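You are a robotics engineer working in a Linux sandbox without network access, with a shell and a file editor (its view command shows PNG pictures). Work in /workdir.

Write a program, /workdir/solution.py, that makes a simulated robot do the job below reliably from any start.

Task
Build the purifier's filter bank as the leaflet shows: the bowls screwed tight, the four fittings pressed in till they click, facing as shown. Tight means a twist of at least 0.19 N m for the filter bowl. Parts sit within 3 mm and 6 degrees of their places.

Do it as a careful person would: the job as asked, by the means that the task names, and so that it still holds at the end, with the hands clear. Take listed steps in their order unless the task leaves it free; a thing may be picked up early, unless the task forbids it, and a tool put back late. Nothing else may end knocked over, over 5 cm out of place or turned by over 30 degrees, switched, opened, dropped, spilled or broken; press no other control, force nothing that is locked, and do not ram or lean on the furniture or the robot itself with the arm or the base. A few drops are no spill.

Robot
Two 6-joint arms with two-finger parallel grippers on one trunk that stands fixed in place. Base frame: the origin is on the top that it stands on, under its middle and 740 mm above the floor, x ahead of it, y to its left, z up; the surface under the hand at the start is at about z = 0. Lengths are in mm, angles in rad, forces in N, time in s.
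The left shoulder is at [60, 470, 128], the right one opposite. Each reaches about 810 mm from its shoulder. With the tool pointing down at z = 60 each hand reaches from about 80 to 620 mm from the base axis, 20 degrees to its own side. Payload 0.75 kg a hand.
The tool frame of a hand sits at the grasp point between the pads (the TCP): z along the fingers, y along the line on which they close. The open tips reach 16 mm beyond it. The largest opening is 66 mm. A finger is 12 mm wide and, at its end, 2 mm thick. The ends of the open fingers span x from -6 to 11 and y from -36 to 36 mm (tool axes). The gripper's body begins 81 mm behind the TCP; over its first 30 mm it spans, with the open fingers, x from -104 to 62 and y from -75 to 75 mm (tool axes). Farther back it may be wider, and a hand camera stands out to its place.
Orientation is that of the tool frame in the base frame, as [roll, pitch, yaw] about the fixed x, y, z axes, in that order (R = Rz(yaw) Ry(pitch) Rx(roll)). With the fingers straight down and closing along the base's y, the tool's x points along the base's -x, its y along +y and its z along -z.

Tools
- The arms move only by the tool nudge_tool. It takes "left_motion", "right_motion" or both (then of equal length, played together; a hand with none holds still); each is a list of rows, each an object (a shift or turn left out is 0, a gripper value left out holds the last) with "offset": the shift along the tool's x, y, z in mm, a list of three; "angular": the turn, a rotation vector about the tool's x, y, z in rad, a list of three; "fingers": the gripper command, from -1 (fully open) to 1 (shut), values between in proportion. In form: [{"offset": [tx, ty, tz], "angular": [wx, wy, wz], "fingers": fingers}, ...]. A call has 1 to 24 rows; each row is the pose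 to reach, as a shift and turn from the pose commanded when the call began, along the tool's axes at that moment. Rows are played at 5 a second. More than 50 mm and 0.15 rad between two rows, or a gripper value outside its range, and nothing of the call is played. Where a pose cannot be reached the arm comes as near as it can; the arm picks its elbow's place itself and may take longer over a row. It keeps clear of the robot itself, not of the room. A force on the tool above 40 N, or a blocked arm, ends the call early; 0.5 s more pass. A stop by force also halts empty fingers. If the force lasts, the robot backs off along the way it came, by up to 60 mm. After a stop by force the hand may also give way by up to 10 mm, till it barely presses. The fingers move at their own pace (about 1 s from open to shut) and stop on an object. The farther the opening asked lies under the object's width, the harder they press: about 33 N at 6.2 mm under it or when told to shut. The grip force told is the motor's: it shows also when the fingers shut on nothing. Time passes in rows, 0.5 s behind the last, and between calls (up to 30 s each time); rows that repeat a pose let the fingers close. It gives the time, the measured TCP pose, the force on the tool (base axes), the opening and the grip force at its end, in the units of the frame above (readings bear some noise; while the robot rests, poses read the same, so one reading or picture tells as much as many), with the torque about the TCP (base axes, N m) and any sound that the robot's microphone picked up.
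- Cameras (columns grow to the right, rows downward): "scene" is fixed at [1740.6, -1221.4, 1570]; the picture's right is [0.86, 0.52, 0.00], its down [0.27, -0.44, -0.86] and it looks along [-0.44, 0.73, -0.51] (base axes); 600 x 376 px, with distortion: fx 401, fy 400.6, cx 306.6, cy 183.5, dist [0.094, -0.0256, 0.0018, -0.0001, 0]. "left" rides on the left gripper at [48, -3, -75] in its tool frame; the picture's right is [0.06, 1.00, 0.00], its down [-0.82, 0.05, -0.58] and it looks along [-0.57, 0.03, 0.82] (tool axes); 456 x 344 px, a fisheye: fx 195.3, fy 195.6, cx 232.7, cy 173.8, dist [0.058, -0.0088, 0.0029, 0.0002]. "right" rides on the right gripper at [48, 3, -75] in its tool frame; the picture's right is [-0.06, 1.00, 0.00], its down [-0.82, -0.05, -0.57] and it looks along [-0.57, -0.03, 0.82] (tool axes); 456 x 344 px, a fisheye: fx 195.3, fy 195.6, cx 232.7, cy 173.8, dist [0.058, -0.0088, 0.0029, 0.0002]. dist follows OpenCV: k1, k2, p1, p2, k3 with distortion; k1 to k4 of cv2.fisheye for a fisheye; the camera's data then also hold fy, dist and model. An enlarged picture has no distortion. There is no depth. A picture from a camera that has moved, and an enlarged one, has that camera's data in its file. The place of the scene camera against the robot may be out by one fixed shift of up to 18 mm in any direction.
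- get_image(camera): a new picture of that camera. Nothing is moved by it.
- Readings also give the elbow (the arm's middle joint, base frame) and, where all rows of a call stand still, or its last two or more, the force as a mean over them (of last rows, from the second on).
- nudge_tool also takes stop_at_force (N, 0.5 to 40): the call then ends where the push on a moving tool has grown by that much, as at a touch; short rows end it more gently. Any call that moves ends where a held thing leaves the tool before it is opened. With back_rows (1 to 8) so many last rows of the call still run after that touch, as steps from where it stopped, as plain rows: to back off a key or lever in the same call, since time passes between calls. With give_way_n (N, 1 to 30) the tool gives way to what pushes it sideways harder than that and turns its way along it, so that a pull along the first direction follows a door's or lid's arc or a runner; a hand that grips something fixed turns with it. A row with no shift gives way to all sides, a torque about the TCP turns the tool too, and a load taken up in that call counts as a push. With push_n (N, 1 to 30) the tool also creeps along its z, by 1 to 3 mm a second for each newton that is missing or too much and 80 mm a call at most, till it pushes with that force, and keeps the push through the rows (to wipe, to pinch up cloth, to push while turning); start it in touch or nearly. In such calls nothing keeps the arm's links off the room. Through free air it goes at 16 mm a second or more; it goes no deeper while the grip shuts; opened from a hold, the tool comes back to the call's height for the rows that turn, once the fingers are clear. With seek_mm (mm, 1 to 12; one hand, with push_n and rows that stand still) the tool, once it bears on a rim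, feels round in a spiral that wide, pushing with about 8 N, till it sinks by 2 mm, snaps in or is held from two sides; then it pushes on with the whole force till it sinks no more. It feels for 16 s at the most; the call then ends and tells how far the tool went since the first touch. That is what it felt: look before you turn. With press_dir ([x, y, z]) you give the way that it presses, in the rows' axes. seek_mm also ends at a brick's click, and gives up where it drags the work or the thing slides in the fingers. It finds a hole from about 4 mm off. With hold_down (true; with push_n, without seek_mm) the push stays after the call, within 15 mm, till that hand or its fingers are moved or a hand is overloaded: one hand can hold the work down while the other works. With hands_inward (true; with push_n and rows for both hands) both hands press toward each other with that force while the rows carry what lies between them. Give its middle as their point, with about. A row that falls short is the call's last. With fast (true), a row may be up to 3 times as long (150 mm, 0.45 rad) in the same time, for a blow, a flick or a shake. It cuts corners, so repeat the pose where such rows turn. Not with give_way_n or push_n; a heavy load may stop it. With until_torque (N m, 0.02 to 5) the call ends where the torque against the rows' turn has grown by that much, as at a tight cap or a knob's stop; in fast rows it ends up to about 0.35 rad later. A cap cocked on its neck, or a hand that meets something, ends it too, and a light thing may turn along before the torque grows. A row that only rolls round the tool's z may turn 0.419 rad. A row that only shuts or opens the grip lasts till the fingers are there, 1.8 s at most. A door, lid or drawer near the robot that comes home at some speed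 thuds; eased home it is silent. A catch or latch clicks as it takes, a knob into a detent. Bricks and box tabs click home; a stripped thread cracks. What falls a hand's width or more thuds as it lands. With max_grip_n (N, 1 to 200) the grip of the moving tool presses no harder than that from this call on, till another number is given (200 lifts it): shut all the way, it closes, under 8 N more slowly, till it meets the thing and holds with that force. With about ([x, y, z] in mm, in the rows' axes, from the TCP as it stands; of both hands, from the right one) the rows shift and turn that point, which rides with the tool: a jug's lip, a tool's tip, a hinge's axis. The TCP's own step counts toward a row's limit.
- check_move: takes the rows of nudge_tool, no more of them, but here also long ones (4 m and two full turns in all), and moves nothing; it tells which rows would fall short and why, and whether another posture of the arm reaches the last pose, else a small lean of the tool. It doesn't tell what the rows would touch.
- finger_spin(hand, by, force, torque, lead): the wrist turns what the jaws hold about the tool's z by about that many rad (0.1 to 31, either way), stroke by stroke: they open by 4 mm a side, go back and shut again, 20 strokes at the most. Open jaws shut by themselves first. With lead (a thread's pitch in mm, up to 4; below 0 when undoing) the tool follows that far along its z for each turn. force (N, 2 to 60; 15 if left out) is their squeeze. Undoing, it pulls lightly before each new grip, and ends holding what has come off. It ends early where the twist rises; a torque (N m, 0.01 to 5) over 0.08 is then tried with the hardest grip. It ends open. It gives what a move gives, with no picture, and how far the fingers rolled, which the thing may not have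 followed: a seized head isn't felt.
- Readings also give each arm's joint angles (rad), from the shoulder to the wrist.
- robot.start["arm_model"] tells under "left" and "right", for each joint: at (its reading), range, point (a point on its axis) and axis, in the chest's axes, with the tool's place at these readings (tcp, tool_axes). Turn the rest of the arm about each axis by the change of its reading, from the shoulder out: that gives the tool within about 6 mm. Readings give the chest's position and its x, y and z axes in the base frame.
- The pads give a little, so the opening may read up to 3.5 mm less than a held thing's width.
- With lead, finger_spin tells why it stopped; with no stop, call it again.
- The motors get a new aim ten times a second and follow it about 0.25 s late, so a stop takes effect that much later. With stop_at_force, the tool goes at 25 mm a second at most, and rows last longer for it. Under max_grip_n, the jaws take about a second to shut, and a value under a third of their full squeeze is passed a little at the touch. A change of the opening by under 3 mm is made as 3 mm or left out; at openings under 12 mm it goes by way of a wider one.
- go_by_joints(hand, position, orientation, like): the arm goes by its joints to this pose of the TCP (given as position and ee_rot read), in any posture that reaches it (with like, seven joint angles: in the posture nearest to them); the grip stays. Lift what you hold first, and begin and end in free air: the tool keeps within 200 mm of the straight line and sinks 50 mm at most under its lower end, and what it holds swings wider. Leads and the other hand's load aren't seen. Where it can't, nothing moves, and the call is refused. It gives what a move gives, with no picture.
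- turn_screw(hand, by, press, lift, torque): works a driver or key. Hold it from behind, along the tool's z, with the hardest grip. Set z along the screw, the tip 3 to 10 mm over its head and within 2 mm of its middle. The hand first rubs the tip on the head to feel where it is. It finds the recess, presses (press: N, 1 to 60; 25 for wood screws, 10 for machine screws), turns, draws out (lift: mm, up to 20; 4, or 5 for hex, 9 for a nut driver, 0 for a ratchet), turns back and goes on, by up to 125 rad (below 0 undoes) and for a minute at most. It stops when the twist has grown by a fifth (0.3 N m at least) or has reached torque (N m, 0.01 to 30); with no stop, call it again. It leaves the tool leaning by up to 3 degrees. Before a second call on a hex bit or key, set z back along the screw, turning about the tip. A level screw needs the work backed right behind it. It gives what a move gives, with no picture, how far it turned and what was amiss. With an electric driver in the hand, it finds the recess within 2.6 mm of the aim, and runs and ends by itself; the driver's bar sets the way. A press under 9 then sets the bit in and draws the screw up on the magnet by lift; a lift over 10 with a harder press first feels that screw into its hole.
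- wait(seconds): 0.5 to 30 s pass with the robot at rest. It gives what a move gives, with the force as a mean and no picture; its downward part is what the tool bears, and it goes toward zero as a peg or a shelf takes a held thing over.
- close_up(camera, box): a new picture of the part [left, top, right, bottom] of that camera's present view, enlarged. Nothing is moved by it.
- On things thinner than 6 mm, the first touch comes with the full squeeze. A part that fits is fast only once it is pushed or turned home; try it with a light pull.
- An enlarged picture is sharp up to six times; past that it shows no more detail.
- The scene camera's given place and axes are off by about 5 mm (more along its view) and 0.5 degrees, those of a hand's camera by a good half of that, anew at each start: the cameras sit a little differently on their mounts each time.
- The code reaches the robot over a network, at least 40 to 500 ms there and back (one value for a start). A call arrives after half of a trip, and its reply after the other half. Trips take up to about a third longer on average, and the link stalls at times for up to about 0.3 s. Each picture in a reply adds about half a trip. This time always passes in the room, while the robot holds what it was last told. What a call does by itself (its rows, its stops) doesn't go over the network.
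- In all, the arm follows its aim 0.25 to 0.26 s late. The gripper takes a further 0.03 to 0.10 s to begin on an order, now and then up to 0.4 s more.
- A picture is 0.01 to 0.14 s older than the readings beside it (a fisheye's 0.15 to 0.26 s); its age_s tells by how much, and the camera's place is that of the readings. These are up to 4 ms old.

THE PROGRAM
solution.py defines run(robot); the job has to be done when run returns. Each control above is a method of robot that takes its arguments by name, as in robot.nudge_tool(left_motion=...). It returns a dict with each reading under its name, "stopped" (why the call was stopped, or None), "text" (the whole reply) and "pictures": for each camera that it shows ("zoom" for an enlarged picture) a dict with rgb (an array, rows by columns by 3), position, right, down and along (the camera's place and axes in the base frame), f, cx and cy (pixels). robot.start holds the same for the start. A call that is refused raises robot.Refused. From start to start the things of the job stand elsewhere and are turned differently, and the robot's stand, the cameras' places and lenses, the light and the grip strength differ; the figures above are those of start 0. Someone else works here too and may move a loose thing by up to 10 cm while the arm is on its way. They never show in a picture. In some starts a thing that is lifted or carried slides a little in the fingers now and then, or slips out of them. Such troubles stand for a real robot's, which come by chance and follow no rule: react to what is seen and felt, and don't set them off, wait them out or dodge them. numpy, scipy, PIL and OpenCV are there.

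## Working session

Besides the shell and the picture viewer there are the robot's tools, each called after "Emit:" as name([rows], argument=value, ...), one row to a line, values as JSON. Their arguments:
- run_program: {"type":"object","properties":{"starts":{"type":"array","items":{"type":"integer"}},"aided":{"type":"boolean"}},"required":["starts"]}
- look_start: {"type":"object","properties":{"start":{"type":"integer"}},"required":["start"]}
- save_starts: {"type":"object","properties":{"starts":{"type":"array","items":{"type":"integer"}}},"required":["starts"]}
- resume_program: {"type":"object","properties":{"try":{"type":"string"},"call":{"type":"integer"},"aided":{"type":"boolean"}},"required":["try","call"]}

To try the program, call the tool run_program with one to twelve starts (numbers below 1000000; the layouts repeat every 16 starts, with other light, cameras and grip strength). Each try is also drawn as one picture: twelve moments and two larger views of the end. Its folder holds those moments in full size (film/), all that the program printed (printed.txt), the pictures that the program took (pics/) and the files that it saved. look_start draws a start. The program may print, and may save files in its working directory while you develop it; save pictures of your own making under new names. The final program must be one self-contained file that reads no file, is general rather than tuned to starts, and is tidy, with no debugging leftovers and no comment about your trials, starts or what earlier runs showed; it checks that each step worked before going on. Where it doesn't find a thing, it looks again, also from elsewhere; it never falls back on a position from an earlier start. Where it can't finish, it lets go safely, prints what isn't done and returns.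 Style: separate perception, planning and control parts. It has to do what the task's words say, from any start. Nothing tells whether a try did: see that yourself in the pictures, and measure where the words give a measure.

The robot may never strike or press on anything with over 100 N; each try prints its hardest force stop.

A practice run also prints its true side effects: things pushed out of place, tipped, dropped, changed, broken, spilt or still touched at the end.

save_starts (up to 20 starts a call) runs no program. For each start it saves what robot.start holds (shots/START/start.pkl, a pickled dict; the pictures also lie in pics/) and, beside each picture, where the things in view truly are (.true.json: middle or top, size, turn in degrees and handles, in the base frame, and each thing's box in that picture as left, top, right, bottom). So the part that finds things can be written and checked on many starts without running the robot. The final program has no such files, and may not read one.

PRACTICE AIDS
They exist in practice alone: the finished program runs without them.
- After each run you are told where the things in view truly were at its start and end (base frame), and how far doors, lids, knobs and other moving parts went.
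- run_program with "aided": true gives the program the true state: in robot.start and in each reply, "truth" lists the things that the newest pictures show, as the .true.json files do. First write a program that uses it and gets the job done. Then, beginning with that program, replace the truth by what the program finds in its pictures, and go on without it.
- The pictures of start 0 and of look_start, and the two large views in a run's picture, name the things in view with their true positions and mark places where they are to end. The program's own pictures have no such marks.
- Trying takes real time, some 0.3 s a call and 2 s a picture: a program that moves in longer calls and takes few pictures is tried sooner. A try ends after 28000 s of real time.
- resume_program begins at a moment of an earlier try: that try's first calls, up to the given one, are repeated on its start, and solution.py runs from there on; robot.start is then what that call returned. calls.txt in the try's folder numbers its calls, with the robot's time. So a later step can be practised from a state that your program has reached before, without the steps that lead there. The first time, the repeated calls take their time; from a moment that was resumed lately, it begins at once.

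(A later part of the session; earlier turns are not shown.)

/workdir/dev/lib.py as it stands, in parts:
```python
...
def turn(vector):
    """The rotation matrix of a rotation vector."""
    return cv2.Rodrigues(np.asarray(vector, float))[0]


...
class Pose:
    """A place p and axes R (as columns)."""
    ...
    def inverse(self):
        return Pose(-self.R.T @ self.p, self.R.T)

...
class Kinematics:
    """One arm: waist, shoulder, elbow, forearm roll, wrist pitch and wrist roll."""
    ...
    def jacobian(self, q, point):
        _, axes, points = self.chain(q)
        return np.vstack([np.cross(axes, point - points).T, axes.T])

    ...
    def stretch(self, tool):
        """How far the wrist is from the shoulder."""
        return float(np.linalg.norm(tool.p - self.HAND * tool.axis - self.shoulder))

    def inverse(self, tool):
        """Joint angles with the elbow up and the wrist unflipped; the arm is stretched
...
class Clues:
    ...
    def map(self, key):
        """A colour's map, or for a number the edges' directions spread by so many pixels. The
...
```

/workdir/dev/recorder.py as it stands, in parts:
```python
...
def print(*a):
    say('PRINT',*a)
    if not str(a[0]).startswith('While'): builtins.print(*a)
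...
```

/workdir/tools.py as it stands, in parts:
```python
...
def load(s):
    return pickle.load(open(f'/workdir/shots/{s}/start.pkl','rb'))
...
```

```bash
cd /workdir/dev && cat > t37.py <<'E'
from sf import *
for run in sys.argv[1:]:
  d=pickle.load(open(f'/workdir/runs/{run}/log.pkl','rb'))
  for side in ('left','right'):
    K=Kinematics((60,470 if side=='left' else -470,128)); D=[];T=[];Q=[]
    for name,k,r,cmd,_ in d['log']:
        rows=k.get(f'{side}_motion')
        if not rows or r.get('stopped') or len(rows)<2 or rows[-1]!=rows[-2]: continue
        pose=Pose(r[f'{side}_position'],Rotation.from_euler('xyz',r[f'{side}_ee_rot']).as_matrix()); q=K.inverse(pose)
        c=K.inverse(Pose(*cmd[side])@Pose(rows[-1]['offset'],turn(rows[-1]['angular'])))
        if K.stretch(pose)>570: continue
        J=K.jacobian(q,pose.p); J[:3]/=1000
        T.append(J.T@np.r_[r[f'{side}_wrist_force'],r[f'{side}_ft_torque']]); D.append(q-c); Q.append(q)
    D,T,Q=map(np.array,(D,T,Q)); out=[]
    if len(D)<30: continue
    for j in range(6):
        A=np.c_[T[:,j],np.ones(len(D)),np.sin(Q[:,1]+.2),np.sin(Q[:,1]+Q[:,2])]; w=np.ones(len(D))
        for _ in range(5):
            x=np.linalg.lstsq(A*w[:,None],D[:,j]*w,rcond=None)[0]; e=D[:,j]-A@x; w=1/np.sqrt(1+(e/.003)**2)
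        out.append(f'{1/x[0]:.0f}(e{1000*np.median(abs(e)):.1f} c{np.corrcoef(D[:,j],T[:,j])[0,1]:.2f})')
    print(run,side,len(D),*out)
E
python3 t37.py 014_start5 014_start9 015_start2 015_start7
```

```text
014_start5 left 121 506(e1.9 c0.65) 147(e12.2 c0.46) 275(e3.1 c0.70) 877(e2.5 c-0.03) 2666(e3.3 c0.14) 23(e3.0 c0.23)
014_start5 right 109 270(e1.7 c0.32) 149(e17.0 c0.49) 275(e3.4 c0.68) 248(e2.5 c0.16) -1681(e2.9 c-0.09) 50(e2.7 c0.20)
014_start9 left 121 414(e2.1 c0.33) 228(e12.1 c0.37) 240(e3.6 c0.63) -377(e3.2 c-0.01) -1788(e3.6 c0.04) 29(e4.4 c0.09)
014_start9 right 45 621(e3.6 c-0.00) -60(e4.3 c-0.29) 218(e5.9 c0.68) 93(e2.2 c0.28) -286(e4.0 c-0.29) 58(e5.2 c0.26)
015_start2 left 66 2386(e1.4 c0.11) 212(e12.9 c0.53) 217(e5.2 c0.73) -397(e2.3 c-0.11) -1730(e3.2 c-0.05) -42(e3.1 c-0.08)
015_start7 left 62 905(e1.5 c0.07) 184(e14.0 c0.54) 230(e5.9 c0.63) -230(e2.4 c-0.04) 1018(e4.4 c0.22) 29(e4.5 c0.24)
```

```bash
cd /workdir; wc -l src/*
```

```text
    19 src/00_head.py
   145 src/10_geometry.py
   155 src/20_shapes.py
    85 src/22_hand.py
   221 src/24_things.py
   210 src/30_vision.py
   189 src/35_search.py
    76 src/40_calibration.py
   124 src/45_tracking.py
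   217 src/50_control.py
   346 src/60_planning.py
   172 src/70_scout.py
   266 src/80_skills.py
   120 src/90_job.py
  2345 total
```

```bash
cd /workdir; cat src/80_skills.py
```

```text
# ======================================================================================
# Skills: handling
# ======================================================================================

NEAR = 30.0          # how far a hand stands back for its last look before a grasp
SEAL_GRIP = 30.6     # the opening that holds a seal and leaves it round enough for its tube
TIGHT = 0.30         # the twist in N m to which a bowl is tightened
ROLL_FRICTION = 0.10


class Insertion:
    """Takes a held part down onto a seat. Heights and offsets are those of the part's foot."""

    # Where a blocked part is tried next, round the place at which the seat was seen.
    ASIDE = [(0, 0, 0)] * 4 + [(r * np.cos(a), r * np.sin(a), 0) for r, a in zip([1.4] * 5 + [2.6] * 5, 2.5 * np.arange(10))]

    def __init__(self, scout, arm, seat, pose):
        self.scout, self.arm, self.seat, self.kind = scout, arm, seat, arm.load.part.kind
        self.place = upright((*seat, 0), (scout.world.head.inverse() @ pose).yaw)
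        self.frame = scout.world.head @ self.place

    def look(self):
        self.scout.check_load(self.arm)
        self.frame = self.scout.see_head(self.arm, self.seat) @ self.place

    def tool(self, z, aside=(0, 0, 0)):
        return self.frame @ Pose(np.add(Z * z, aside)) @ self.arm.load.hold.inverse()

    @property
    def foot(self):
        return self.frame.local(self.arm.tool.at(self.arm.load.hold.p))

    def line_up(self, entry, aside):
        """Brings the foot close over the place at which it enters."""
        for z in (8, 4, 3, 3):
            self.arm.move(self.tool(entry + z, aside), speed=40)
            note('  hover', z, self.foot - Z * entry - aside)  #dev
            if z < 8 and np.linalg.norm((self.foot - aside)[:2]) < 0.7:
                return

    def thread(self, entry):
        """Lowers the part till its foot has passed a height. An arm that is blocked stays too high."""
        bias = np.zeros(3)
        for attempt, aside in enumerate(np.array(self.ASIDE)):
            if attempt % 2 == 0:
                self.arm.move(self.tool(entry + HOVER - 3), speed=60, rest=2)
                self.look()
            self.line_up(entry, aside + bias)
            self.arm.move(self.tool(entry - 7, aside + bias), speed=25, free=False)
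            if self.kind is SEAL:
                self.scout.check_load(self.arm)
            note('  TRY', self.kind.name, attempt, self.foot - Z * entry, 'aim', aside + bias, 'F', self.arm.reading('wrist_force'))  #dev
            if self.foot[2] < entry - 2.5:
                return
            bias = np.clip(bias - 0.6 * (self.foot - aside) * [1, 1, 0], -2.5, 2.5)
            self.arm.move(self.tool(entry + 8, self.foot * [1, 1, 0]), speed=50, free=False)
        raise Trouble(f"the {self.kind.name} does not go onto its seat")

    def lower(self, z):
        self.arm.move(self.tool(z), speed=50, free=False)
        note('  low', z, self.foot, 'F', self.arm.reading('wrist_force'))  #dev

    def press(self):
        """Presses the part home, ever harder. Tells whether it got there."""
        kind, link = self.kind, self.arm.link
        link.sounds = ""
        for force in kind.pushes:
            with suppress(Stopped):
                self.arm.press(self.tool(0, self.foot), self.frame.at(self.foot), force)
            note('  press', force, self.foot, 'F', self.arm.reading('wrist_force'), link.sounds)  #dev
            if link.sounds if kind.clicks else self.foot[2] < kind.home + 1.5:
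                return True
        return not kind.clicks


class Fitter:
    """Picks parts up, puts them in place, tightens bowls and slides the head."""

    def __init__(self, scout):
        self.scout, self.world, self.planner = scout, scout.world, scout.planner

    def carry(self, move):
        """Takes a part to its target. One that is on its target's seat already is only set right there."""
        arm, source = move.arm, self.planner.stand_of(move.part)
        self.take(move, source)
        if source.seat and source.seat == move.target.seat and move.pose.p[2] < move.part.kind.entries[-1] - 2:
            stand, pose = self.planner.landing(arm, [move.target]) or (move.target, move.target.poses[0])
            insertion = Insertion(self.scout, arm, stand.seat, pose)
            insertion.look()
            self.leave_on_seat(insertion, stand)
        else:
            arm.move(arm.tool.shifted(Z * source.rise), speed=60, rest=2, free=False)
            self.scout.check_load(arm)
            self.deliver(arm, move.target)

    def take(self, move, stand):
        arm, part, grasp = move.arm, move.part, move.grasp
        self.world.set(part, move.pose, part.seat)

        def tool():
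            return self.world.pose_of(part) @ grasp.tool

        self.scout.go(arm, backed(tool()), opened(grasp.width, stand))
        for distance in (NEAR, 3):
            if not self.scout.see_part(arm, part):
                self.scout.confirm(arm, part)
                raise Trouble(f"the {part.kind.name} was hard to see")
            arm.move(backed(tool(), distance), speed=70, rest=2)
        arm.settle(tool(), tool().p, 1.2)
        note('  at grasp', tool().twist_to(arm.tool)[:3])  #dev
        arm.grip(SEAL_GRIP if part.kind is SEAL else 0)
        note('  gripped', arm.opening, arm.reading('finger_force'), tool().twist_to(arm.tool)[:3])  #dev
        if not arm.grips(grasp.width):
            arm.grip(opened(grasp.width, stand))
            raise Trouble(f"the {part.kind.name} is not between the fingers")
        hold = arm.tool.inverse() @ self.world.pose_of(part)
        middle = hold.at(grasp.tool.p)
        squared = turn_vector(turn_between(hold.R @ grasp.tool.R[:, 1], Y))
        arm.load = Load(part, hold.turned_about(middle, squared).shifted(-middle * Y), grasp.width)
        self.world.lose(part, arm.tool.p)

    def deliver(self, arm, target):
        """Puts an arm's load on a target, or on a station if it is held so that it cannot get there."""
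        part = arm.load.part
        landing = self.planner.landing(arm, [target]) or self.planner.landing(arm, self.planner.stations(part))
        if not landing:
            self.lay_down(arm)
            raise Trouble(f"the {part.kind.name} was held askew")
        stand, pose = landing
        self.scout.go(arm, pose.shifted(Z * stand.rise) @ arm.load.hold.inverse())
        if stand.seat:
            insertion = Insertion(self.scout, arm, stand.seat, pose)
            insertion.look()
            for entry in part.kind.entries:
                insertion.thread(entry)
            self.leave_on_seat(insertion, stand)
        else:
            self.scout.check_load(arm)
            arm.move(*[pose.shifted(Z * z) @ arm.load.hold.inverse() for z in (20, 6)], speed=50)
            arm.move(pose.shifted(-2 * Z) @ arm.load.hold.inverse(), speed=25, free=False)
            self.let_go(arm, stand, pose)
            self.scout.confirm(arm, part)

    def leave_on_seat(self, insertion, stand):
        """Takes a part that has entered its seat all the way down, lets go, and checks where it is."""
        arm, kind = insertion.arm, insertion.kind
        load, home = arm.load, True
        if kind is SEAL:
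            pose = self.world.head @ insertion.place
            with suppress(Stopped):
                insertion.lower(self.planner.lowest_release(arm, Grasp(load.hold.inverse(), load.width), pose))
        else:
            insertion.lower(LOOSE - 1 if kind.clicks or kind is BOWL else kind.home - 1)
            home = stand.final and kind is not BOWL and insertion.press()
        z = kind.home if home else insertion.foot[2]
        self.let_go(arm, stand, self.world.head @ insertion.place.shifted(Z * z))
        self.scout.confirm(arm, load.part)
        load.part.done = home and (kind is SEAL or load.part.pose.p[2] < kind.home + 2.5)

    def let_go(self, arm, stand, pose):
        load = arm.load
        arm.relax()
        arm.grip(opened(load.width, stand))
        arm.load = None
        self.world.set(load.part, pose, stand.seat)
        arm.move(backed(arm.tool), speed=80, rest=2, free=False)

    def lay_down(self, arm):
        """Lowers a load just as it is held onto free table in front of the head, and lets go."""
        load = arm.load
        pose = arm.tool @ load.hold
        skin = pose.at(load.part.kind.shape.skin)
        step = self.world.head.at((125, arm.sign * 70, 0)) - [*skin.mean(0)[:2], skin[:, 2].min()]
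        tool = within_reach(arm, arm.tool.shifted(step))
        points, _ = hand_points(round(arm.opening))
        tool = tool.shifted(Z * max(0.0, 2 - tool.at(points)[:, 2].min()))
        self.scout.go(arm, tool.shifted(Z * 45))
        arm.move(tool, speed=40, free=False)
        self.let_go(arm, Stand([]), tool @ load.hold)
        self.world.lose(load.part, tool.p)

    # -- screwing ------------------------------------------------------------------------

    def tighten(self, part):
        """Screws a bowl down, stroke by stroke, till it takes the twist that it needs."""
        stroke = self.planner.stroke(part)
        if not stroke:
            raise Trouble("neither hand can turn the filter bowl")
        arm, grasp, first, last = stroke
        head, z = self.world.head, float(np.clip(part.pose.p[2], BOWL.home, 33))
        note('stroke', arm.side, round(np.arccos(-grasp.tool.axis[2]) / DEG), round((first - last) / DEG))  #dev

        def tools(start, end, step, sink=0.0):
            yaws = np.linspace(start, end, int(abs(end - start) / step) + 2)
            return [head @ upright((*part.seat, z - sink), yaw) @ grasp.tool for yaw in yaws]

        self.scout.go(arm, backed(tools(first, first, 1)[0]), FULL_OPENING)
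        turned, yaw = 0.0, first
        while turned < 1500 * DEG:
            head = self.scout.see_head(arm, part.seat)
            way_back = tools(yaw, first, 0.1)
            arm.move(way_back[0], speed=70)
            arm.follow([arm.model.readings(tool) for tool in way_back], rest=2)
            head = self.scout.see_head(arm, part.seat)
            start = tools(first, first, 1)[0]
            arm.settle(start, start.p, 1.0)
            arm.grip(0)
            if not arm.grips(grasp.width):
                raise Trouble("the filter bowl is not between the fingers")
            yaw, twist, log = first, 0.0, []
            while yaw > last + 0.01 and twist < TIGHT:
                onward = max(last, yaw - (20 if twist < 0.1 else 5) * DEG)
                arm.follow([arm.model.readings(tool) for tool in tools(yaw, onward, 0.09, 3.0)[1:]], rest=0, free=False)
                turned, yaw = turned + yaw - onward, onward
                twist = arm.twist - ROLL_FRICTION
                log.append(round(twist, 2))  #dev
            note('  turned', round(turned / DEG), 'z', round(z, 1), log, arm.opening)  #dev
            arm.relax()
            arm.grip(FULL_OPENING)
            z = max(BOWL.home, z - 3.0 * (first - yaw) / (2 * np.pi))
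            part.pose = upright((*part.seat, z))
            if twist >= TIGHT:
                break
        arm.move(backed(arm.tool), speed=80, rest=2, free=False)
        self.scout.confirm(arm, part)
        part.done = twist >= TIGHT and part.pose.p[2] < BOWL.home + 2.5

    # -- shifting the head ---------------------------------------------------------------

    def slide_head(self, goal):
        """Slides the head to a pose, with the fingers of both hands astride its back wall."""
        forks = dict(zip(self.scout.arms, self.planner.forks(goal) or ()))
        if not forks:
            raise Trouble("the hands have no room to slide the filter head")
        for arm, fork in forks.items():
            self.scout.transfer(arm, backed(self.world.head @ fork.tool), FORK)
        for arm, fork in forks.items():
            tool = self.scout.see_head(arm, (0, arm.sign * 80)) @ fork.tool
            arm.move(backed(tool, 22), speed=70)
            arm.settle(backed(tool, 22), tool.p, 1.5)
            arm.move(tool, speed=50)
        ends = {arm: goal @ fork.tool for arm, fork in forks.items()}
        slack = {arm: goal.R[:, 0] * np.clip((end.p - arm.tool.p) @ goal.R[:, 0], -6, 6) for arm, end in ends.items()}
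        move_together({arm: end.shifted(slack[arm]) for arm, end in ends.items()}, 40)
        self.world.head = goal
        move_together(ends, 40)
        move_together({arm: backed(end) for arm, end in ends.items()}, 70)
        self.scout.see_head(self.scout.arms[0], (0, 80))

    # -- getting out of trouble ----------------------------------------------------------

    def back_out(self, arm):
        """Takes a hand clear of what it is at, noting a load that has slipped out."""
        load = arm.load
        if load and not arm.grips(load.width):
            self.world.lose(load.part, arm.tool.p)
            arm.load = load = None
        if load:
            foot = self.world.head.local(arm.tool.at(load.hold.p))
            clear = max(load.part.kind.entries) + HOVER if np.all(np.abs(foot[:2]) < (70, 150)) else 40
            if foot[2] < clear:
                arm.move(arm.tool.shifted(Z * (clear - foot[2])), speed=50, free=False)
        elif self.planner.room().hand_clearance(arm.tool, arm.opening) < 10 or arm.tool.p[2] < 60:
            if arm.reading("finger_force") > 5:
                arm.grip(arm.opening + 12)
            arm.move(backed(arm.tool), speed=60, free=False)
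```

```bash
cd /workdir; cat src/50_control.py
```

```text
# ======================================================================================
# Control
# ======================================================================================


class Trouble(Exception):
    """A step did not work out."""


class Stopped(Trouble):
    """A move was cut short."""


class HeadLost(Trouble):
    """The head has to be searched for."""


class Hopeless(Exception):
    """The job cannot go on."""


class Link:
    """The calls to the robot, its latest readings and the sounds that it has heard."""

    ROWS_A_CALL = 24

    def __init__(self, robot):
        self.robot, self.readings, self.sounds = robot, robot.start, ""

    def call(self, name, **arguments):
        try:
            reply = getattr(self.robot, name)(**arguments)
        except self.robot.Refused as refusal:
            raise Trouble(f"the robot refused {name}: {refusal}") from None
        if "left_position" in reply:
            self.readings = reply
        self.sounds += str(reply.get("heard", ""))
        return reply

    def nudge(self, motions, opening=None, **options):
        """Sends, for one arm or for both, a list of commanded poses as rows."""
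        fingers = {} if opening is None else {"fingers": float(np.clip(1 - 2 * opening / FULL_OPENING, -1, 1))}
        for first in range(0, max(map(len, motions.values())), self.ROWS_A_CALL):
            batches = {arm: poses[first:first + self.ROWS_A_CALL] for arm, poses in motions.items()}
            rows = {f"{arm.side}_motion": [{"offset": step.p.tolist(), "angular": turn_vector(step.R).tolist(), **fingers}
                                           for step in (arm.commanded.inverse() @ pose for pose in batch)]
                    for arm, batch in batches.items()}
            stopped = self.call("nudge_tool", **rows, **options)["stopped"]
            for arm, batch in batches.items():
                arm.commanded = arm.kinematics.forward(arm.q - arm.sag) if stopped else batch[-1]
                arm.in_step = arm.in_step and not stopped
            if stopped:
                raise Stopped(stopped)


class Arm:
    """Moves one hand along true poses.

    A soft joint rests off its aim by a sag that wanders slowly, and trails it by a friction
    band in the way that it moves. Both are added to the aims, and the sag is learnt anew after
    each move through free air."""

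    SAG = np.array([0.0, 0.022, 0.007, 0.0, 0.001, 0.0])
    BAND = np.array([0.002, 0.019, 0.005, 0.0015, 0.003, 0.002])
    STIFFNESS = np.array([170.0, 190.0, 150.0, 40.0, 45.0, 15.0])
    ROW_MM, ROW_RAD, ROW_TIME = 48.0, 0.145, 0.2
    FAST = 190.0
    WIDE_BOX = (112, 4, 352, 204)

    def __init__(self, link, side):
        self.link, self.side, self.sign = link, side, 1 if side == "left" else -1
        start = link.robot.start
        self.kinematics = Kinematics(np.add(start["chest position"], start["arm_model"][side]["point"][1]))
        self.model = ArmModel(self.kinematics, self.read_pose().inverse() @ camera_pose(start["pictures"][side]))
        self.sag = self.SAG.copy()
        self.commanded, self.in_step = self.read_pose(), False
        self.load = None

    # -- readings ------------------------------------------------------------------------

    def reading(self, name):
        return self.link.readings[f"{self.side}_{name}"]

    def read_pose(self):
        return Pose(self.reading("position"), Rotation.from_euler("xyz", self.reading("ee_rot")).as_matrix())

    @property
    def q(self):
        return self.kinematics.inverse(self.read_pose())

    @property
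    def tool(self):
        return self.model.tool(self.q)

    @property
    def opening(self):
        return self.reading("grip_width")

    @property
    def twist(self):
        """The torque in N m that resists a clockwise turn about the upright, from the wrist's roll."""
        axis = self.read_pose().axis
        return float(np.dot(self.reading("ft_torque"), axis) / axis[2])

    def grips(self, width):
        return width - 4.5 < self.opening < width + 2

    def box_round(self, points, border):
        """The part of this hand's picture that takes in some points and some pixels round them."""
        lens = self.link.robot.start["pictures"][self.side]
        size = np.array(lens["rgb"].shape[1::-1])
        pixels = np.clip(lens_pixels(lens, self.tool @ self.model.mount, points), 0, size)
        low, high = pixels.min(0) - border, pixels.max(0) + border
        grow = np.maximum(76 - (high - low), 0) / 2
        return np.r_[np.maximum(low - grow, 0), np.minimum(high + grow, size)]

    def look(self, points=None, border=12):
        """A close view of some points from this hand's camera, or else a wide one."""
        box = self.WIDE_BOX if points is None else self.box_round(points, border)
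        picture = self.link.call("close_up", camera=self.side, box=[int(round(b)) for b in box])["pictures"]["zoom"]
        q = self.model.readings_of(picture)
        view = View(picture, self.model.tool(q) @ self.model.mount)
        view.q, view.tool = q, self.model.tool(q)
        for piece in finger_pieces(self.opening, 1.5):
            view.cover(view.tool.at(piece), view.clear)
        return view

    # -- moves ---------------------------------------------------------------------------

    def travel(self, tool):
        """Goes to a pose by the joints, which also makes the commanded pose known."""
        commanded = self.kinematics.forward(self.model.readings(tool) - self.sag)
        reply = self.link.call("go_by_joints", hand=self.side, position=commanded.p.tolist(),
                               orientation=Rotation.from_matrix(commanded.R).as_euler("xyz").tolist())
        self.commanded, self.in_step = commanded, not reply["stopped"]
        if reply["stopped"]:
            self.commanded = self.kinematics.forward(self.q - self.sag)
            raise Stopped(reply["stopped"])

    def aims(self, path):
        """The joints' aims that make them go through some readings."""
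        aims, anchor, way = [], self.q, np.zeros(6)
        for q in path:
            moving = np.abs(q - anchor) > 0.0012
            way = np.where(moving, np.sign(q - anchor), way)
            anchor = np.where(moving, q, anchor)
            aims.append(q - self.sag + way * self.BAND)
        return aims

    def play(self, aims, opening=None, **options):
        """Sends joint aims, in rows that are short enough."""
        poses, last = [], self.commanded
        for aim in aims:
            pose = self.kinematics.forward(aim)
            twist = last.twist_to(pose)
            count = int(max(np.linalg.norm(twist[:3]) / self.ROW_MM, np.linalg.norm(twist[3:]) / self.ROW_RAD)) + 1
            poses += [last.twisted(twist * (i + 1) / count) for i in range(count)]
            last = pose
        self.link.nudge({self: poses}, opening, **options)

    def follow(self, path, rest=1, opening=None, free=True, **options):
        """Goes through joint readings, one a row."""
        aims = self.aims(path)
        self.play(aims + aims[-1:] * rest, opening, **options)
        if free:
            miss = self.q - path[-1]
            self.sag = self.SAG + np.clip(self.sag + 0.6 * miss - self.SAG, -0.012, 0.012)
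            self.in_step = self.in_step and np.abs(miss).max() < 0.035

    def line(self, start, end, speed):
        """The readings, one a row, along a straight line."""
        twist = start.twist_to(end)
        count = int(np.ceil(twist_length(twist) / (self.ROW_TIME * speed) - 0.01))
        return [self.model.readings(start.twisted(twist * (i + 1) / count)) for i in range(count)]

    def arc(self, start, end):
        """The readings, one a row, of a move in which all joints turn evenly."""
        a, b = self.model.readings(start), self.model.readings(end)
        tools = [self.kinematics.forward(q) for q in np.linspace(a, b, 7)]
        longest = max(twist_length(first.twist_to(second)) for first, second in zip(tools, tools[1:]))
        return list(np.linspace(a, b, int(6 * longest / (self.ROW_TIME * self.FAST)) + 2)[1:])

    def move(self, *poses, speed=150.0, **options):
        """Takes the tool along straight lines through these poses."""
        path = [q for a, b in zip((self.tool, *poses), poses) for q in self.line(a, b, speed)]
        self.follow(path or [self.model.readings(poses[-1])], **options)

    def settle(self, tool, point, tolerance, tries=3):
        """Corrects the hand till a point that it carries lies near enough to where this pose puts it."""
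        for _ in range(tries):
            if np.linalg.norm(self.tool.at(tool.local(point)) - point) < tolerance:
                return
            self.move(tool)

    def press(self, tool, point, force):
        """Presses down with a point of the hand, which stays at a pose."""
        q = self.model.readings(tool)
        give = self.kinematics.jacobian(q, point)[2] * -force / 1000 / self.STIFFNESS
        aim = q - self.sag + give + np.sign(give) * self.BAND * [0, 1, 1, 0, 1, 0]
        self.play([*np.linspace(self.kinematics.inverse(self.commanded), aim, 4)[1:], aim, aim])

    def relax(self):
        """Takes the strain off the arm, so that it does not spring when it lets go."""
        self.move(self.tool, free=False)

    def grip(self, opening):
        self.link.nudge({self: [self.commanded] * 2}, opening)


def move_together(ends, speed):
    """Takes both hands along straight lines to their ends in the same time."""
    starts = {arm: arm.tool for arm in ends}
    twists = {arm: starts[arm].twist_to(end) for arm, end in ends.items()}
    count = int(max(map(twist_length, twists.values())) / (Arm.ROW_TIME * speed)) + 1
    shares = [*np.linspace(0, 1, count + 1)[1:], 1.0]
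    paths = {arm: [arm.model.readings(starts[arm].twisted(twists[arm] * share)) for share in shares] for arm in ends}
    next(iter(ends)).link.nudge({arm: [arm.kinematics.forward(aim) for aim in arm.aims(paths[arm])] for arm in ends})
```

```bash
cd /workdir; cat src/60_planning.py
```

```text
# ======================================================================================
# Planning
# ======================================================================================

BACK_OFF = 55.0   # how far a hand stands back along its axis before and after a grasp
HOVER = 13.0      # how far a part stands over its seat while it is looked at
LIFT = 32.0       # how far a part is raised straight up from where it stood
LEAST_ROOM = 1.0
SEAL_HIGHEST = 105.0   # a seal is taken down its tube at least to this height
FORK = 15.0            # the opening with which the fingers straddle the head's wall
WORKING_X = 405.0


class Room:
    """The space that some bodies take up."""

    def __init__(self, bodies):
        solids = [(*body.pose.at([a, b]), radius) for body in bodies for a, b, radius in body.shape.solids]
        a, b, self.radii = (np.array(column) for column in zip(*solids, (-Z * 999, -Z * 998, 0)))
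        self.starts, self.axes, self.lengths = a, unit(b - a), np.linalg.norm(b - a, axis=1)
        faces = [np.c_[f[:, :3] @ body.pose.R.T, f[:, 3] - f[:, :3] @ body.pose.R.T @ body.pose.p]
                 for body in bodies for f in body.shape.faces] + [np.array([[0, 0, 1, 999]])]
        self.faces, self.firsts = np.vstack(faces), np.cumsum([0] + [len(f) for f in faces[:-1]])

    def distances(self, points):
        heights = points @ self.axes.T - (self.starts * self.axes).sum(1)
        squares = (points ** 2).sum(1)[:, None] - 2 * points @ self.starts.T + (self.starts ** 2).sum(1)
        radial = np.sqrt(np.maximum(squares - heights ** 2, 0)) - self.radii
        axial = np.maximum(-heights, heights - self.lengths) - 0.6
        rounds = np.maximum(radial, axial)
        rounds = np.where((radial > 0) & (axial > 0), np.hypot(radial, axial), rounds)
        blocks = np.maximum.reduceat(points @ self.faces[:, :3].T + self.faces[:, 3], self.firsts, axis=1)
        return np.minimum(rounds.min(1), blocks.min(1))

    def hand_clearance(self, tool, opening):
        points, needs = hand_points(round(opening))
        return float((self.distances(tool.at(points)) - needs).min())

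    def clearance(self, arm, tool, opening, floor=TRAY_RIM, load=None):
        """The least room round an arm and its load; that round its links counts half. The fingertips
        may go down to a floor, which is known well; all else keeps above a tray's rim round that floor."""
        points, needs = hand_points(round(opening))
        heights = tool.at(points)[:, 2] - needs - np.where(points[:, 2] > -12, floor - 3, min(floor + 8, TRAY_RIM))
        links, radii = arm.kinematics.links(tool)
        least = min(self.hand_clearance(tool, opening), heights.min(), (self.distances(links) - radii).min() / 2,
                    links[-1, 2] - 60)
        if load:
            skin = (tool @ load.hold).at(load.part.kind.shape.skin)
            least = min(least, self.distances(skin).min(), skin[:, 2].min() - TRAY_RIM)
        return float(least)


def posture_cost(arm, tool):
    """How awkward a pose is for an arm, without bound where it cannot be taken."""
    kinematics = arm.kinematics
    stretch = kinematics.stretch(tool)
    if stretch > 594:
        return np.inf
    q = arm.model.readings(tool)
    if q[4] < 0.3 or np.any(q < kinematics.LOW + 0.08) or np.any(q > kinematics.HIGH - 0.08):
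        return np.inf
    return (max(stretch - 545, 0) / 25) ** 2 + (q[3] / 1.6) ** 2 + (q[5] / 2.5) ** 2 + (max(0.7 - q[4], 0) / 0.4) ** 2


def crowding_cost(clearance):
    return np.inf if clearance < LEAST_ROOM else (max(9 - clearance, 0) / 3.3) ** 2


def backed(tool, distance=BACK_OFF):
    return tool.shifted(-distance * tool.axis)


def opened(width, stand):
    """The opening with which a part is met or left: narrow on the crowded head, else wide."""
    return min(width + (9 if stand.seat else 15), FULL_OPENING)


def cheapest(options, further_cost):
    """Of pairs of first cost and option, the pair that is least once a further cost is added."""
    best = (np.inf, None)
    for cost, option in sorted(options, key=lambda pair: pair[0]):
        if cost >= best[0]:
            break
        best = min(best, (cost + further_cost(option), option), key=lambda pair: pair[0])
    return best


@dataclass(eq=False)
class Stand:
    """Where a part stands or is to stand: poses that are as good as each other, how far it goes
    straight up from there to get clear, and its seat if that is on the head. A final stand is
    one at which it is pressed home."""

    poses: list
    rise: float = LIFT
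    seat: tuple = None
    final: bool = False


@dataclass
class Move:
    """One carry of a part: the arm, the pose to which its grasp refers, and where the part goes."""

    cost: float
    arm: Arm = None
    part: Part = None
    pose: Pose = None
    grasp: Grasp = None
    target: Stand = None


class Planner:
    """Chooses grasps, postures and paths that keep the arms clear of the world and of each other."""

    REGRASP_COST = 5.0

    def __init__(self, world, arms):
        self.world, self.arms = world, arms

    def other(self, arm):
        return self.arms[1 - self.arms.index(arm)]

    def room(self, but=None):
        return Room(self.world.bodies(but))

    def room_with_other_arm(self, arm):
        other = self.other(arm)
        elbow, wrist = other.kinematics.chain(other.kinematics.inverse(other.tool))[2][2:4]
        bodies = [Body(hand_shape(round(other.opening)), other.tool), Body(Shape(solids=[(elbow, wrist, 42)]), Pose())]
        return Room(self.world.bodies() + bodies)

    # -- stands --------------------------------------------------------------------------

    def stand_of(self, part):
        rise = part.kind.entries[0] + HOVER - part.pose.p[2] if part.seat else LIFT
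        return Stand(part.kind.alike(self.world.pose_of(part)), rise, part.seat)

    def stand_on(self, kind, seat, final=True, yaw=None):
        z = SEAL_HIGHEST if kind is SEAL else LOOSE if kind.clicks and not final else kind.home
        pose = self.world.head @ upright((*seat, z), (kind.facing or 0.0) if yaw is None else yaw)
        return Stand(kind.alike(pose), kind.entries[0] + HOVER - z, seat, final)

    def stations(self, part):
        """The stands at which a part can be put down to be taken again in another way."""
        kind, world, yaws = part.kind, self.world, np.arange(0, 360, 30) * DEG
        taken = [other.seat for other in world.parts if other is not part]
        seats = [seat for seat in (PORTS if kind.clicks else SOCKETS if kind is TUBE else []) if seat not in taken]
        stands = [self.stand_on(kind, seat, False, yaw) for seat in seats
                  for yaw in (yaws if kind.facing is not None else [0.0])]
        points = world.clearings + list(world.head.at([(112, y, 0) for y in (-30, 0, 30, 60)]))
        poses = [Pose(point) for point in points if kind.radius > 15]
        if part.pose and part.pose.axis[2] < 0.7:
            poses += [part.pose.turned_about(part.pose.at(kind.middle), Z * yaw) for yaw in yaws[1:]]
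        if not kind.clicks:
            poses += [upright(point, yaw) @ pose for point in world.clearings for yaw in yaws for pose in kind.lying(0)]
        room = self.room(part)
        return stands + [Stand(kind.alike(pose)) for pose in poses if room.distances(pose.at(kind.shape.skin)).min() > 8]

    # -- picking and placing -------------------------------------------------------------

    def access(self, arm, kind, stand, grasp, room):
        """The cost of the best way for an arm to be at a stand with a grasp, and the part's pose then."""
        floor = min(stand.poses[0].at(kind.shape.skin)[:, 2].min() - 1, TRAY_RIM)

        def postures(pose):
            tool = pose @ grasp.tool
            cost = posture_cost(arm, tool) if tool.axis[2] < -0.3 else np.inf
            if cost < np.inf:
                cost = max(cost, posture_cost(arm, backed(tool)), posture_cost(arm, tool.shifted(Z * stand.rise)))
            return cost

        def crowding(pose):
            tool, least = pose @ grasp.tool, np.inf
            steps = [(backed(tool, d), opened(grasp.width, stand)) for d in (0, 18, 36, BACK_OFF)]
            steps += [(tool.shifted(Z * z), grasp.width) for z in np.linspace(0, stand.rise, int(stand.rise / 25) + 2)]
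            for step, opening in steps:
                least = min(least, room.clearance(arm, step, opening, floor))
                if least < LEAST_ROOM:
                    return np.inf
            fall = self.lowest_release(arm, grasp, pose, room) - kind.home if kind is SEAL and stand.seat else 0
            return crowding_cost(least) + fall / 60

        return cheapest([(postures(pose), pose) for pose in stand.poses], crowding)

    def lowest_release(self, arm, grasp, pose, room=None):
        """How far down its tube a seal can be taken before the hand is in the way."""
        room = room or self.room()

        def has_room(z):
            tool = pose.shifted(Z * (z - pose.p[2])) @ grasp.tool
            return all(room.clearance(arm, backed(tool, d), grasp.width + 10) > 4 for d in (0, 25, BACK_OFF))

        return min([SEAL_HIGHEST, *takewhile(has_room, np.arange(SEAL_HIGHEST - 10, COLLAR_TOP, -10))])

    def route(self, part, target):
        """The first carry of the best way to get a part to a stand, straight or by a station."""
        kind, room, source = part.kind, self.room(part), self.stand_of(part)
        ways = list(product(self.arms, kind.grasps))

        @lru_cache(None)
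        def access(stand, arm, grasp):
            return self.access(arm, kind, stand, grasp, room)

        def carry(start, end, bound):
            """The best arm and grasp from one stand to another, the first of which is weighed first."""
            options = [(grasp.cost + access(start, arm, grasp)[0], (arm, grasp)) for arm, grasp in ways]
            return cheapest([option for option in options if option[0] < bound], lambda way: access(end, *way)[0])

        (cost, way), end = carry(source, target, np.inf), target
        if cost > self.REGRASP_COST:
            for station in self.stations(part):
                first, first_way = carry(source, station, cost - self.REGRASP_COST)
                if first < np.inf:
                    total = self.REGRASP_COST + first + carry(target, station, cost - self.REGRASP_COST - first)[0]
                    if total < cost:
                        cost, way, end = total, first_way, station
        if cost == np.inf:
            return Move(cost)
        arm, grasp = way
        return Move(cost, arm, part, access(source, arm, grasp)[1], grasp, end)

    def landing(self, arm, stands):
        """Of some stands, the one at which an arm best puts down its load, and the load's pose there."""
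        load, room = arm.load, self.room()
        grasp = Grasp(load.hold.inverse(), load.width)
        options = [(*self.access(arm, load.part.kind, stand, grasp, room), stand) for stand in stands]
        cost, pose, stand = min(options, key=lambda option: option[0], default=(np.inf, None, None))
        return (stand, pose) if cost < np.inf else None

    # -- shifting the head ---------------------------------------------------------------

    def forks(self, goal, world=None):
        """For each arm a grasp round the head's back wall with which it can be slid to a pose, or None."""
        world = world or self.world
        start = world.head
        heads = [start.twisted(start.twist_to(goal) * share) for share in np.linspace(0, 1, 5)]
        rooms = [Room(world.with_head_at(head).bodies()) for head in heads]
        found = []
        for arm in self.arms:
            def crowding(grasp):
                steps = [(room, head @ grasp.tool) for room, head in zip(rooms, heads)]
                steps += [(room, backed(tool, d)) for room, tool in (steps[0], steps[-1]) for d in (25, BACK_OFF)]
                return crowding_cost(min(room.clearance(arm, tool, FORK) for room, tool in steps))

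            mine = [grasp for grasp in HEAD.grasps if grasp.tool.p[1] * arm.sign > 0]
            options = [(g.cost + max(posture_cost(arm, backed(head @ g.tool, d)) for head in (start, goal)
                                     for d in (0, BACK_OFF)), g) for g in mine]
            found.append(cheapest(options, crowding)[1])
        return found if all(found) else None

    def working_place(self):
        """The nearest place to the robot, down to where both arms reach all seats well, to which the
        head can be slid without touching the leaflet, and from which it can be slid back once built."""
        head, leaflet = self.world.head, Room([Body(LEAFLET.shape, self.world.leaflet)])
        built = copy(self.world)
        built.parts = [Part(kind, upright((*seat, kind.home), kind.facing or 0.0), seat) for kind, seat in STEPS]
        back = np.linspace((WALL_X - 2, -150, 2), (WALL_X - 2, 150, 2), 16)
        for x in np.arange(min(WORKING_X, head.p[0]), head.p[0] + 1, 5):
            goal = upright((x, head.p[1], 0))
            if leaflet.distances(goal.at(back)).min() > 12 and self.forks(goal) and self.forks(goal, built):
                return goal
        return head

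    # -- screwing ------------------------------------------------------------------------

    def stroke(self, part):
        """The best arm and grasp for turning a bowl, with the yaws between which it can swing."""
        room, best = self.room(part), (np.inf, None)
        for arm, grasp in product(self.arms, grasps((0, 0, 97), 53, [0], (0, 10, 20, 30, 40), 6.0)):
            toward = bearing(self.world.pose_of(part).p - arm.kinematics.shoulder) - self.world.head.yaw

            def fits(yaw):
                tools = [self.world.head @ upright((*part.seat, z), yaw) @ grasp.tool for z in (BOWL.home, 33)]
                return (all(posture_cost(arm, t) < 2.5 for t in [*tools, backed(tools[1])])
                        and room.clearance(arm, tools[0], FULL_OPENING) > 4)

            ends = []
            for way in (1, -1):
                yaws = toward + way * np.arange(0, 126, 5) * DEG
                ends.append(list(takewhile(fits, yaws))[-1:])
            if all(ends):
                swing = ends[0][0] - ends[1][0]
                best = min(best, (3.0 / (swing + 0.01) + 0.3 * grasp.cost, (arm, grasp, ends[0][0], ends[1][0])),
                           key=lambda pair: pair[0])
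        return best[1]

    # -- paths ---------------------------------------------------------------------------

    def path(self, arm, goal, opening):
        """Joint readings, one a row, that take an arm to a pose: straight up, across by the
        joints and straight down, as low as leaves enough room."""
        room, start = self.room_with_other_arm(arm), arm.tool
        opening = max(opening, arm.opening)

        def clearance(tool):
            return room.clearance(arm, tool, opening, load=arm.load)

        ends = [(tool.p, clearance(tool)) for tool in (start, goal)]
        best = (-np.inf, None, None)
        for height, middle in product((0, 110, 150, 190, 240, 300), (False, True)):
            vias = [within_reach(arm, tool.shifted(Z * max(height - tool.p[2], 0))) for tool in (start, goal)]
            if middle:
                halfway = (vias[0].p + vias[1].p) / 2
                vias.insert(1, within_reach(arm, vias[0].twisted(vias[0].twist_to(vias[1]) / 2).shifted(
                    Z * 30 + X * max(420 - halfway[0], 0))))
            qs = arm.line(start, vias[0], arm.FAST)
            for a, b in zip(vias, vias[1:]):
                qs += arm.arc(a, b)
            qs += arm.line(vias[-1], goal, arm.FAST)
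            if any(q[4] < 0.15 or np.any(q < arm.kinematics.LOW) or np.any(q > arm.kinematics.HIGH) for q in qs):
                continue
            tools = [arm.model.tool(q) for q in in_steps(qs, 2)]
            found = np.array([clearance(tool) for tool in tools])
            wanted = [min([18] + [free + 0.25 * np.linalg.norm(tool.p - p) for p, free in ends]) for tool in tools]
            spare = (found - wanted).min()
            if spare > -1.5:
                return qs
            best = max(best, (spare, found.min(), qs), key=lambda option: option[0])
        if best[2] is None or best[1] < min(2, *(free - 1 for _, free in ends)):
            raise Trouble(f"the {arm.side} arm has no clear way")
        return best[2]


def in_steps(qs, count):
    return qs[:1] + [a + (b - a) * (i + 1) / count for a, b in zip(qs, qs[1:]) for i in range(count)]


def parking(arm):
    return Pose((330, arm.sign * 440, 290), tool_axes(0, 0.1))


def viewpoint(arm, target, distance, heading=0.0, lean=0.2, roll=0.0):
    """A pose from which a hand points at a target, leaning further where it has to reach."""
    for lean in np.arange(lean, 1.15, 0.03):
        axes = tool_axes(bearing(target - arm.kinematics.shoulder) + arm.sign * heading, lean) @ turn(-Z * arm.sign * roll)
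        tool = Pose(target - axes[:, 2] * distance, axes)
        if arm.kinematics.stretch(tool) < 580:
            break
    return within_reach(arm, tool)


def within_reach(arm, tool, stretch=594.0):
    """A pose drawn toward the shoulder till the arm reaches it."""
    while arm.kinematics.stretch(tool) > stretch:
        tool = tool.shifted(4 * unit((arm.kinematics.shoulder - tool.p + arm.kinematics.HAND * tool.axis) * [1, 1, 0.1]))
    return tool
```

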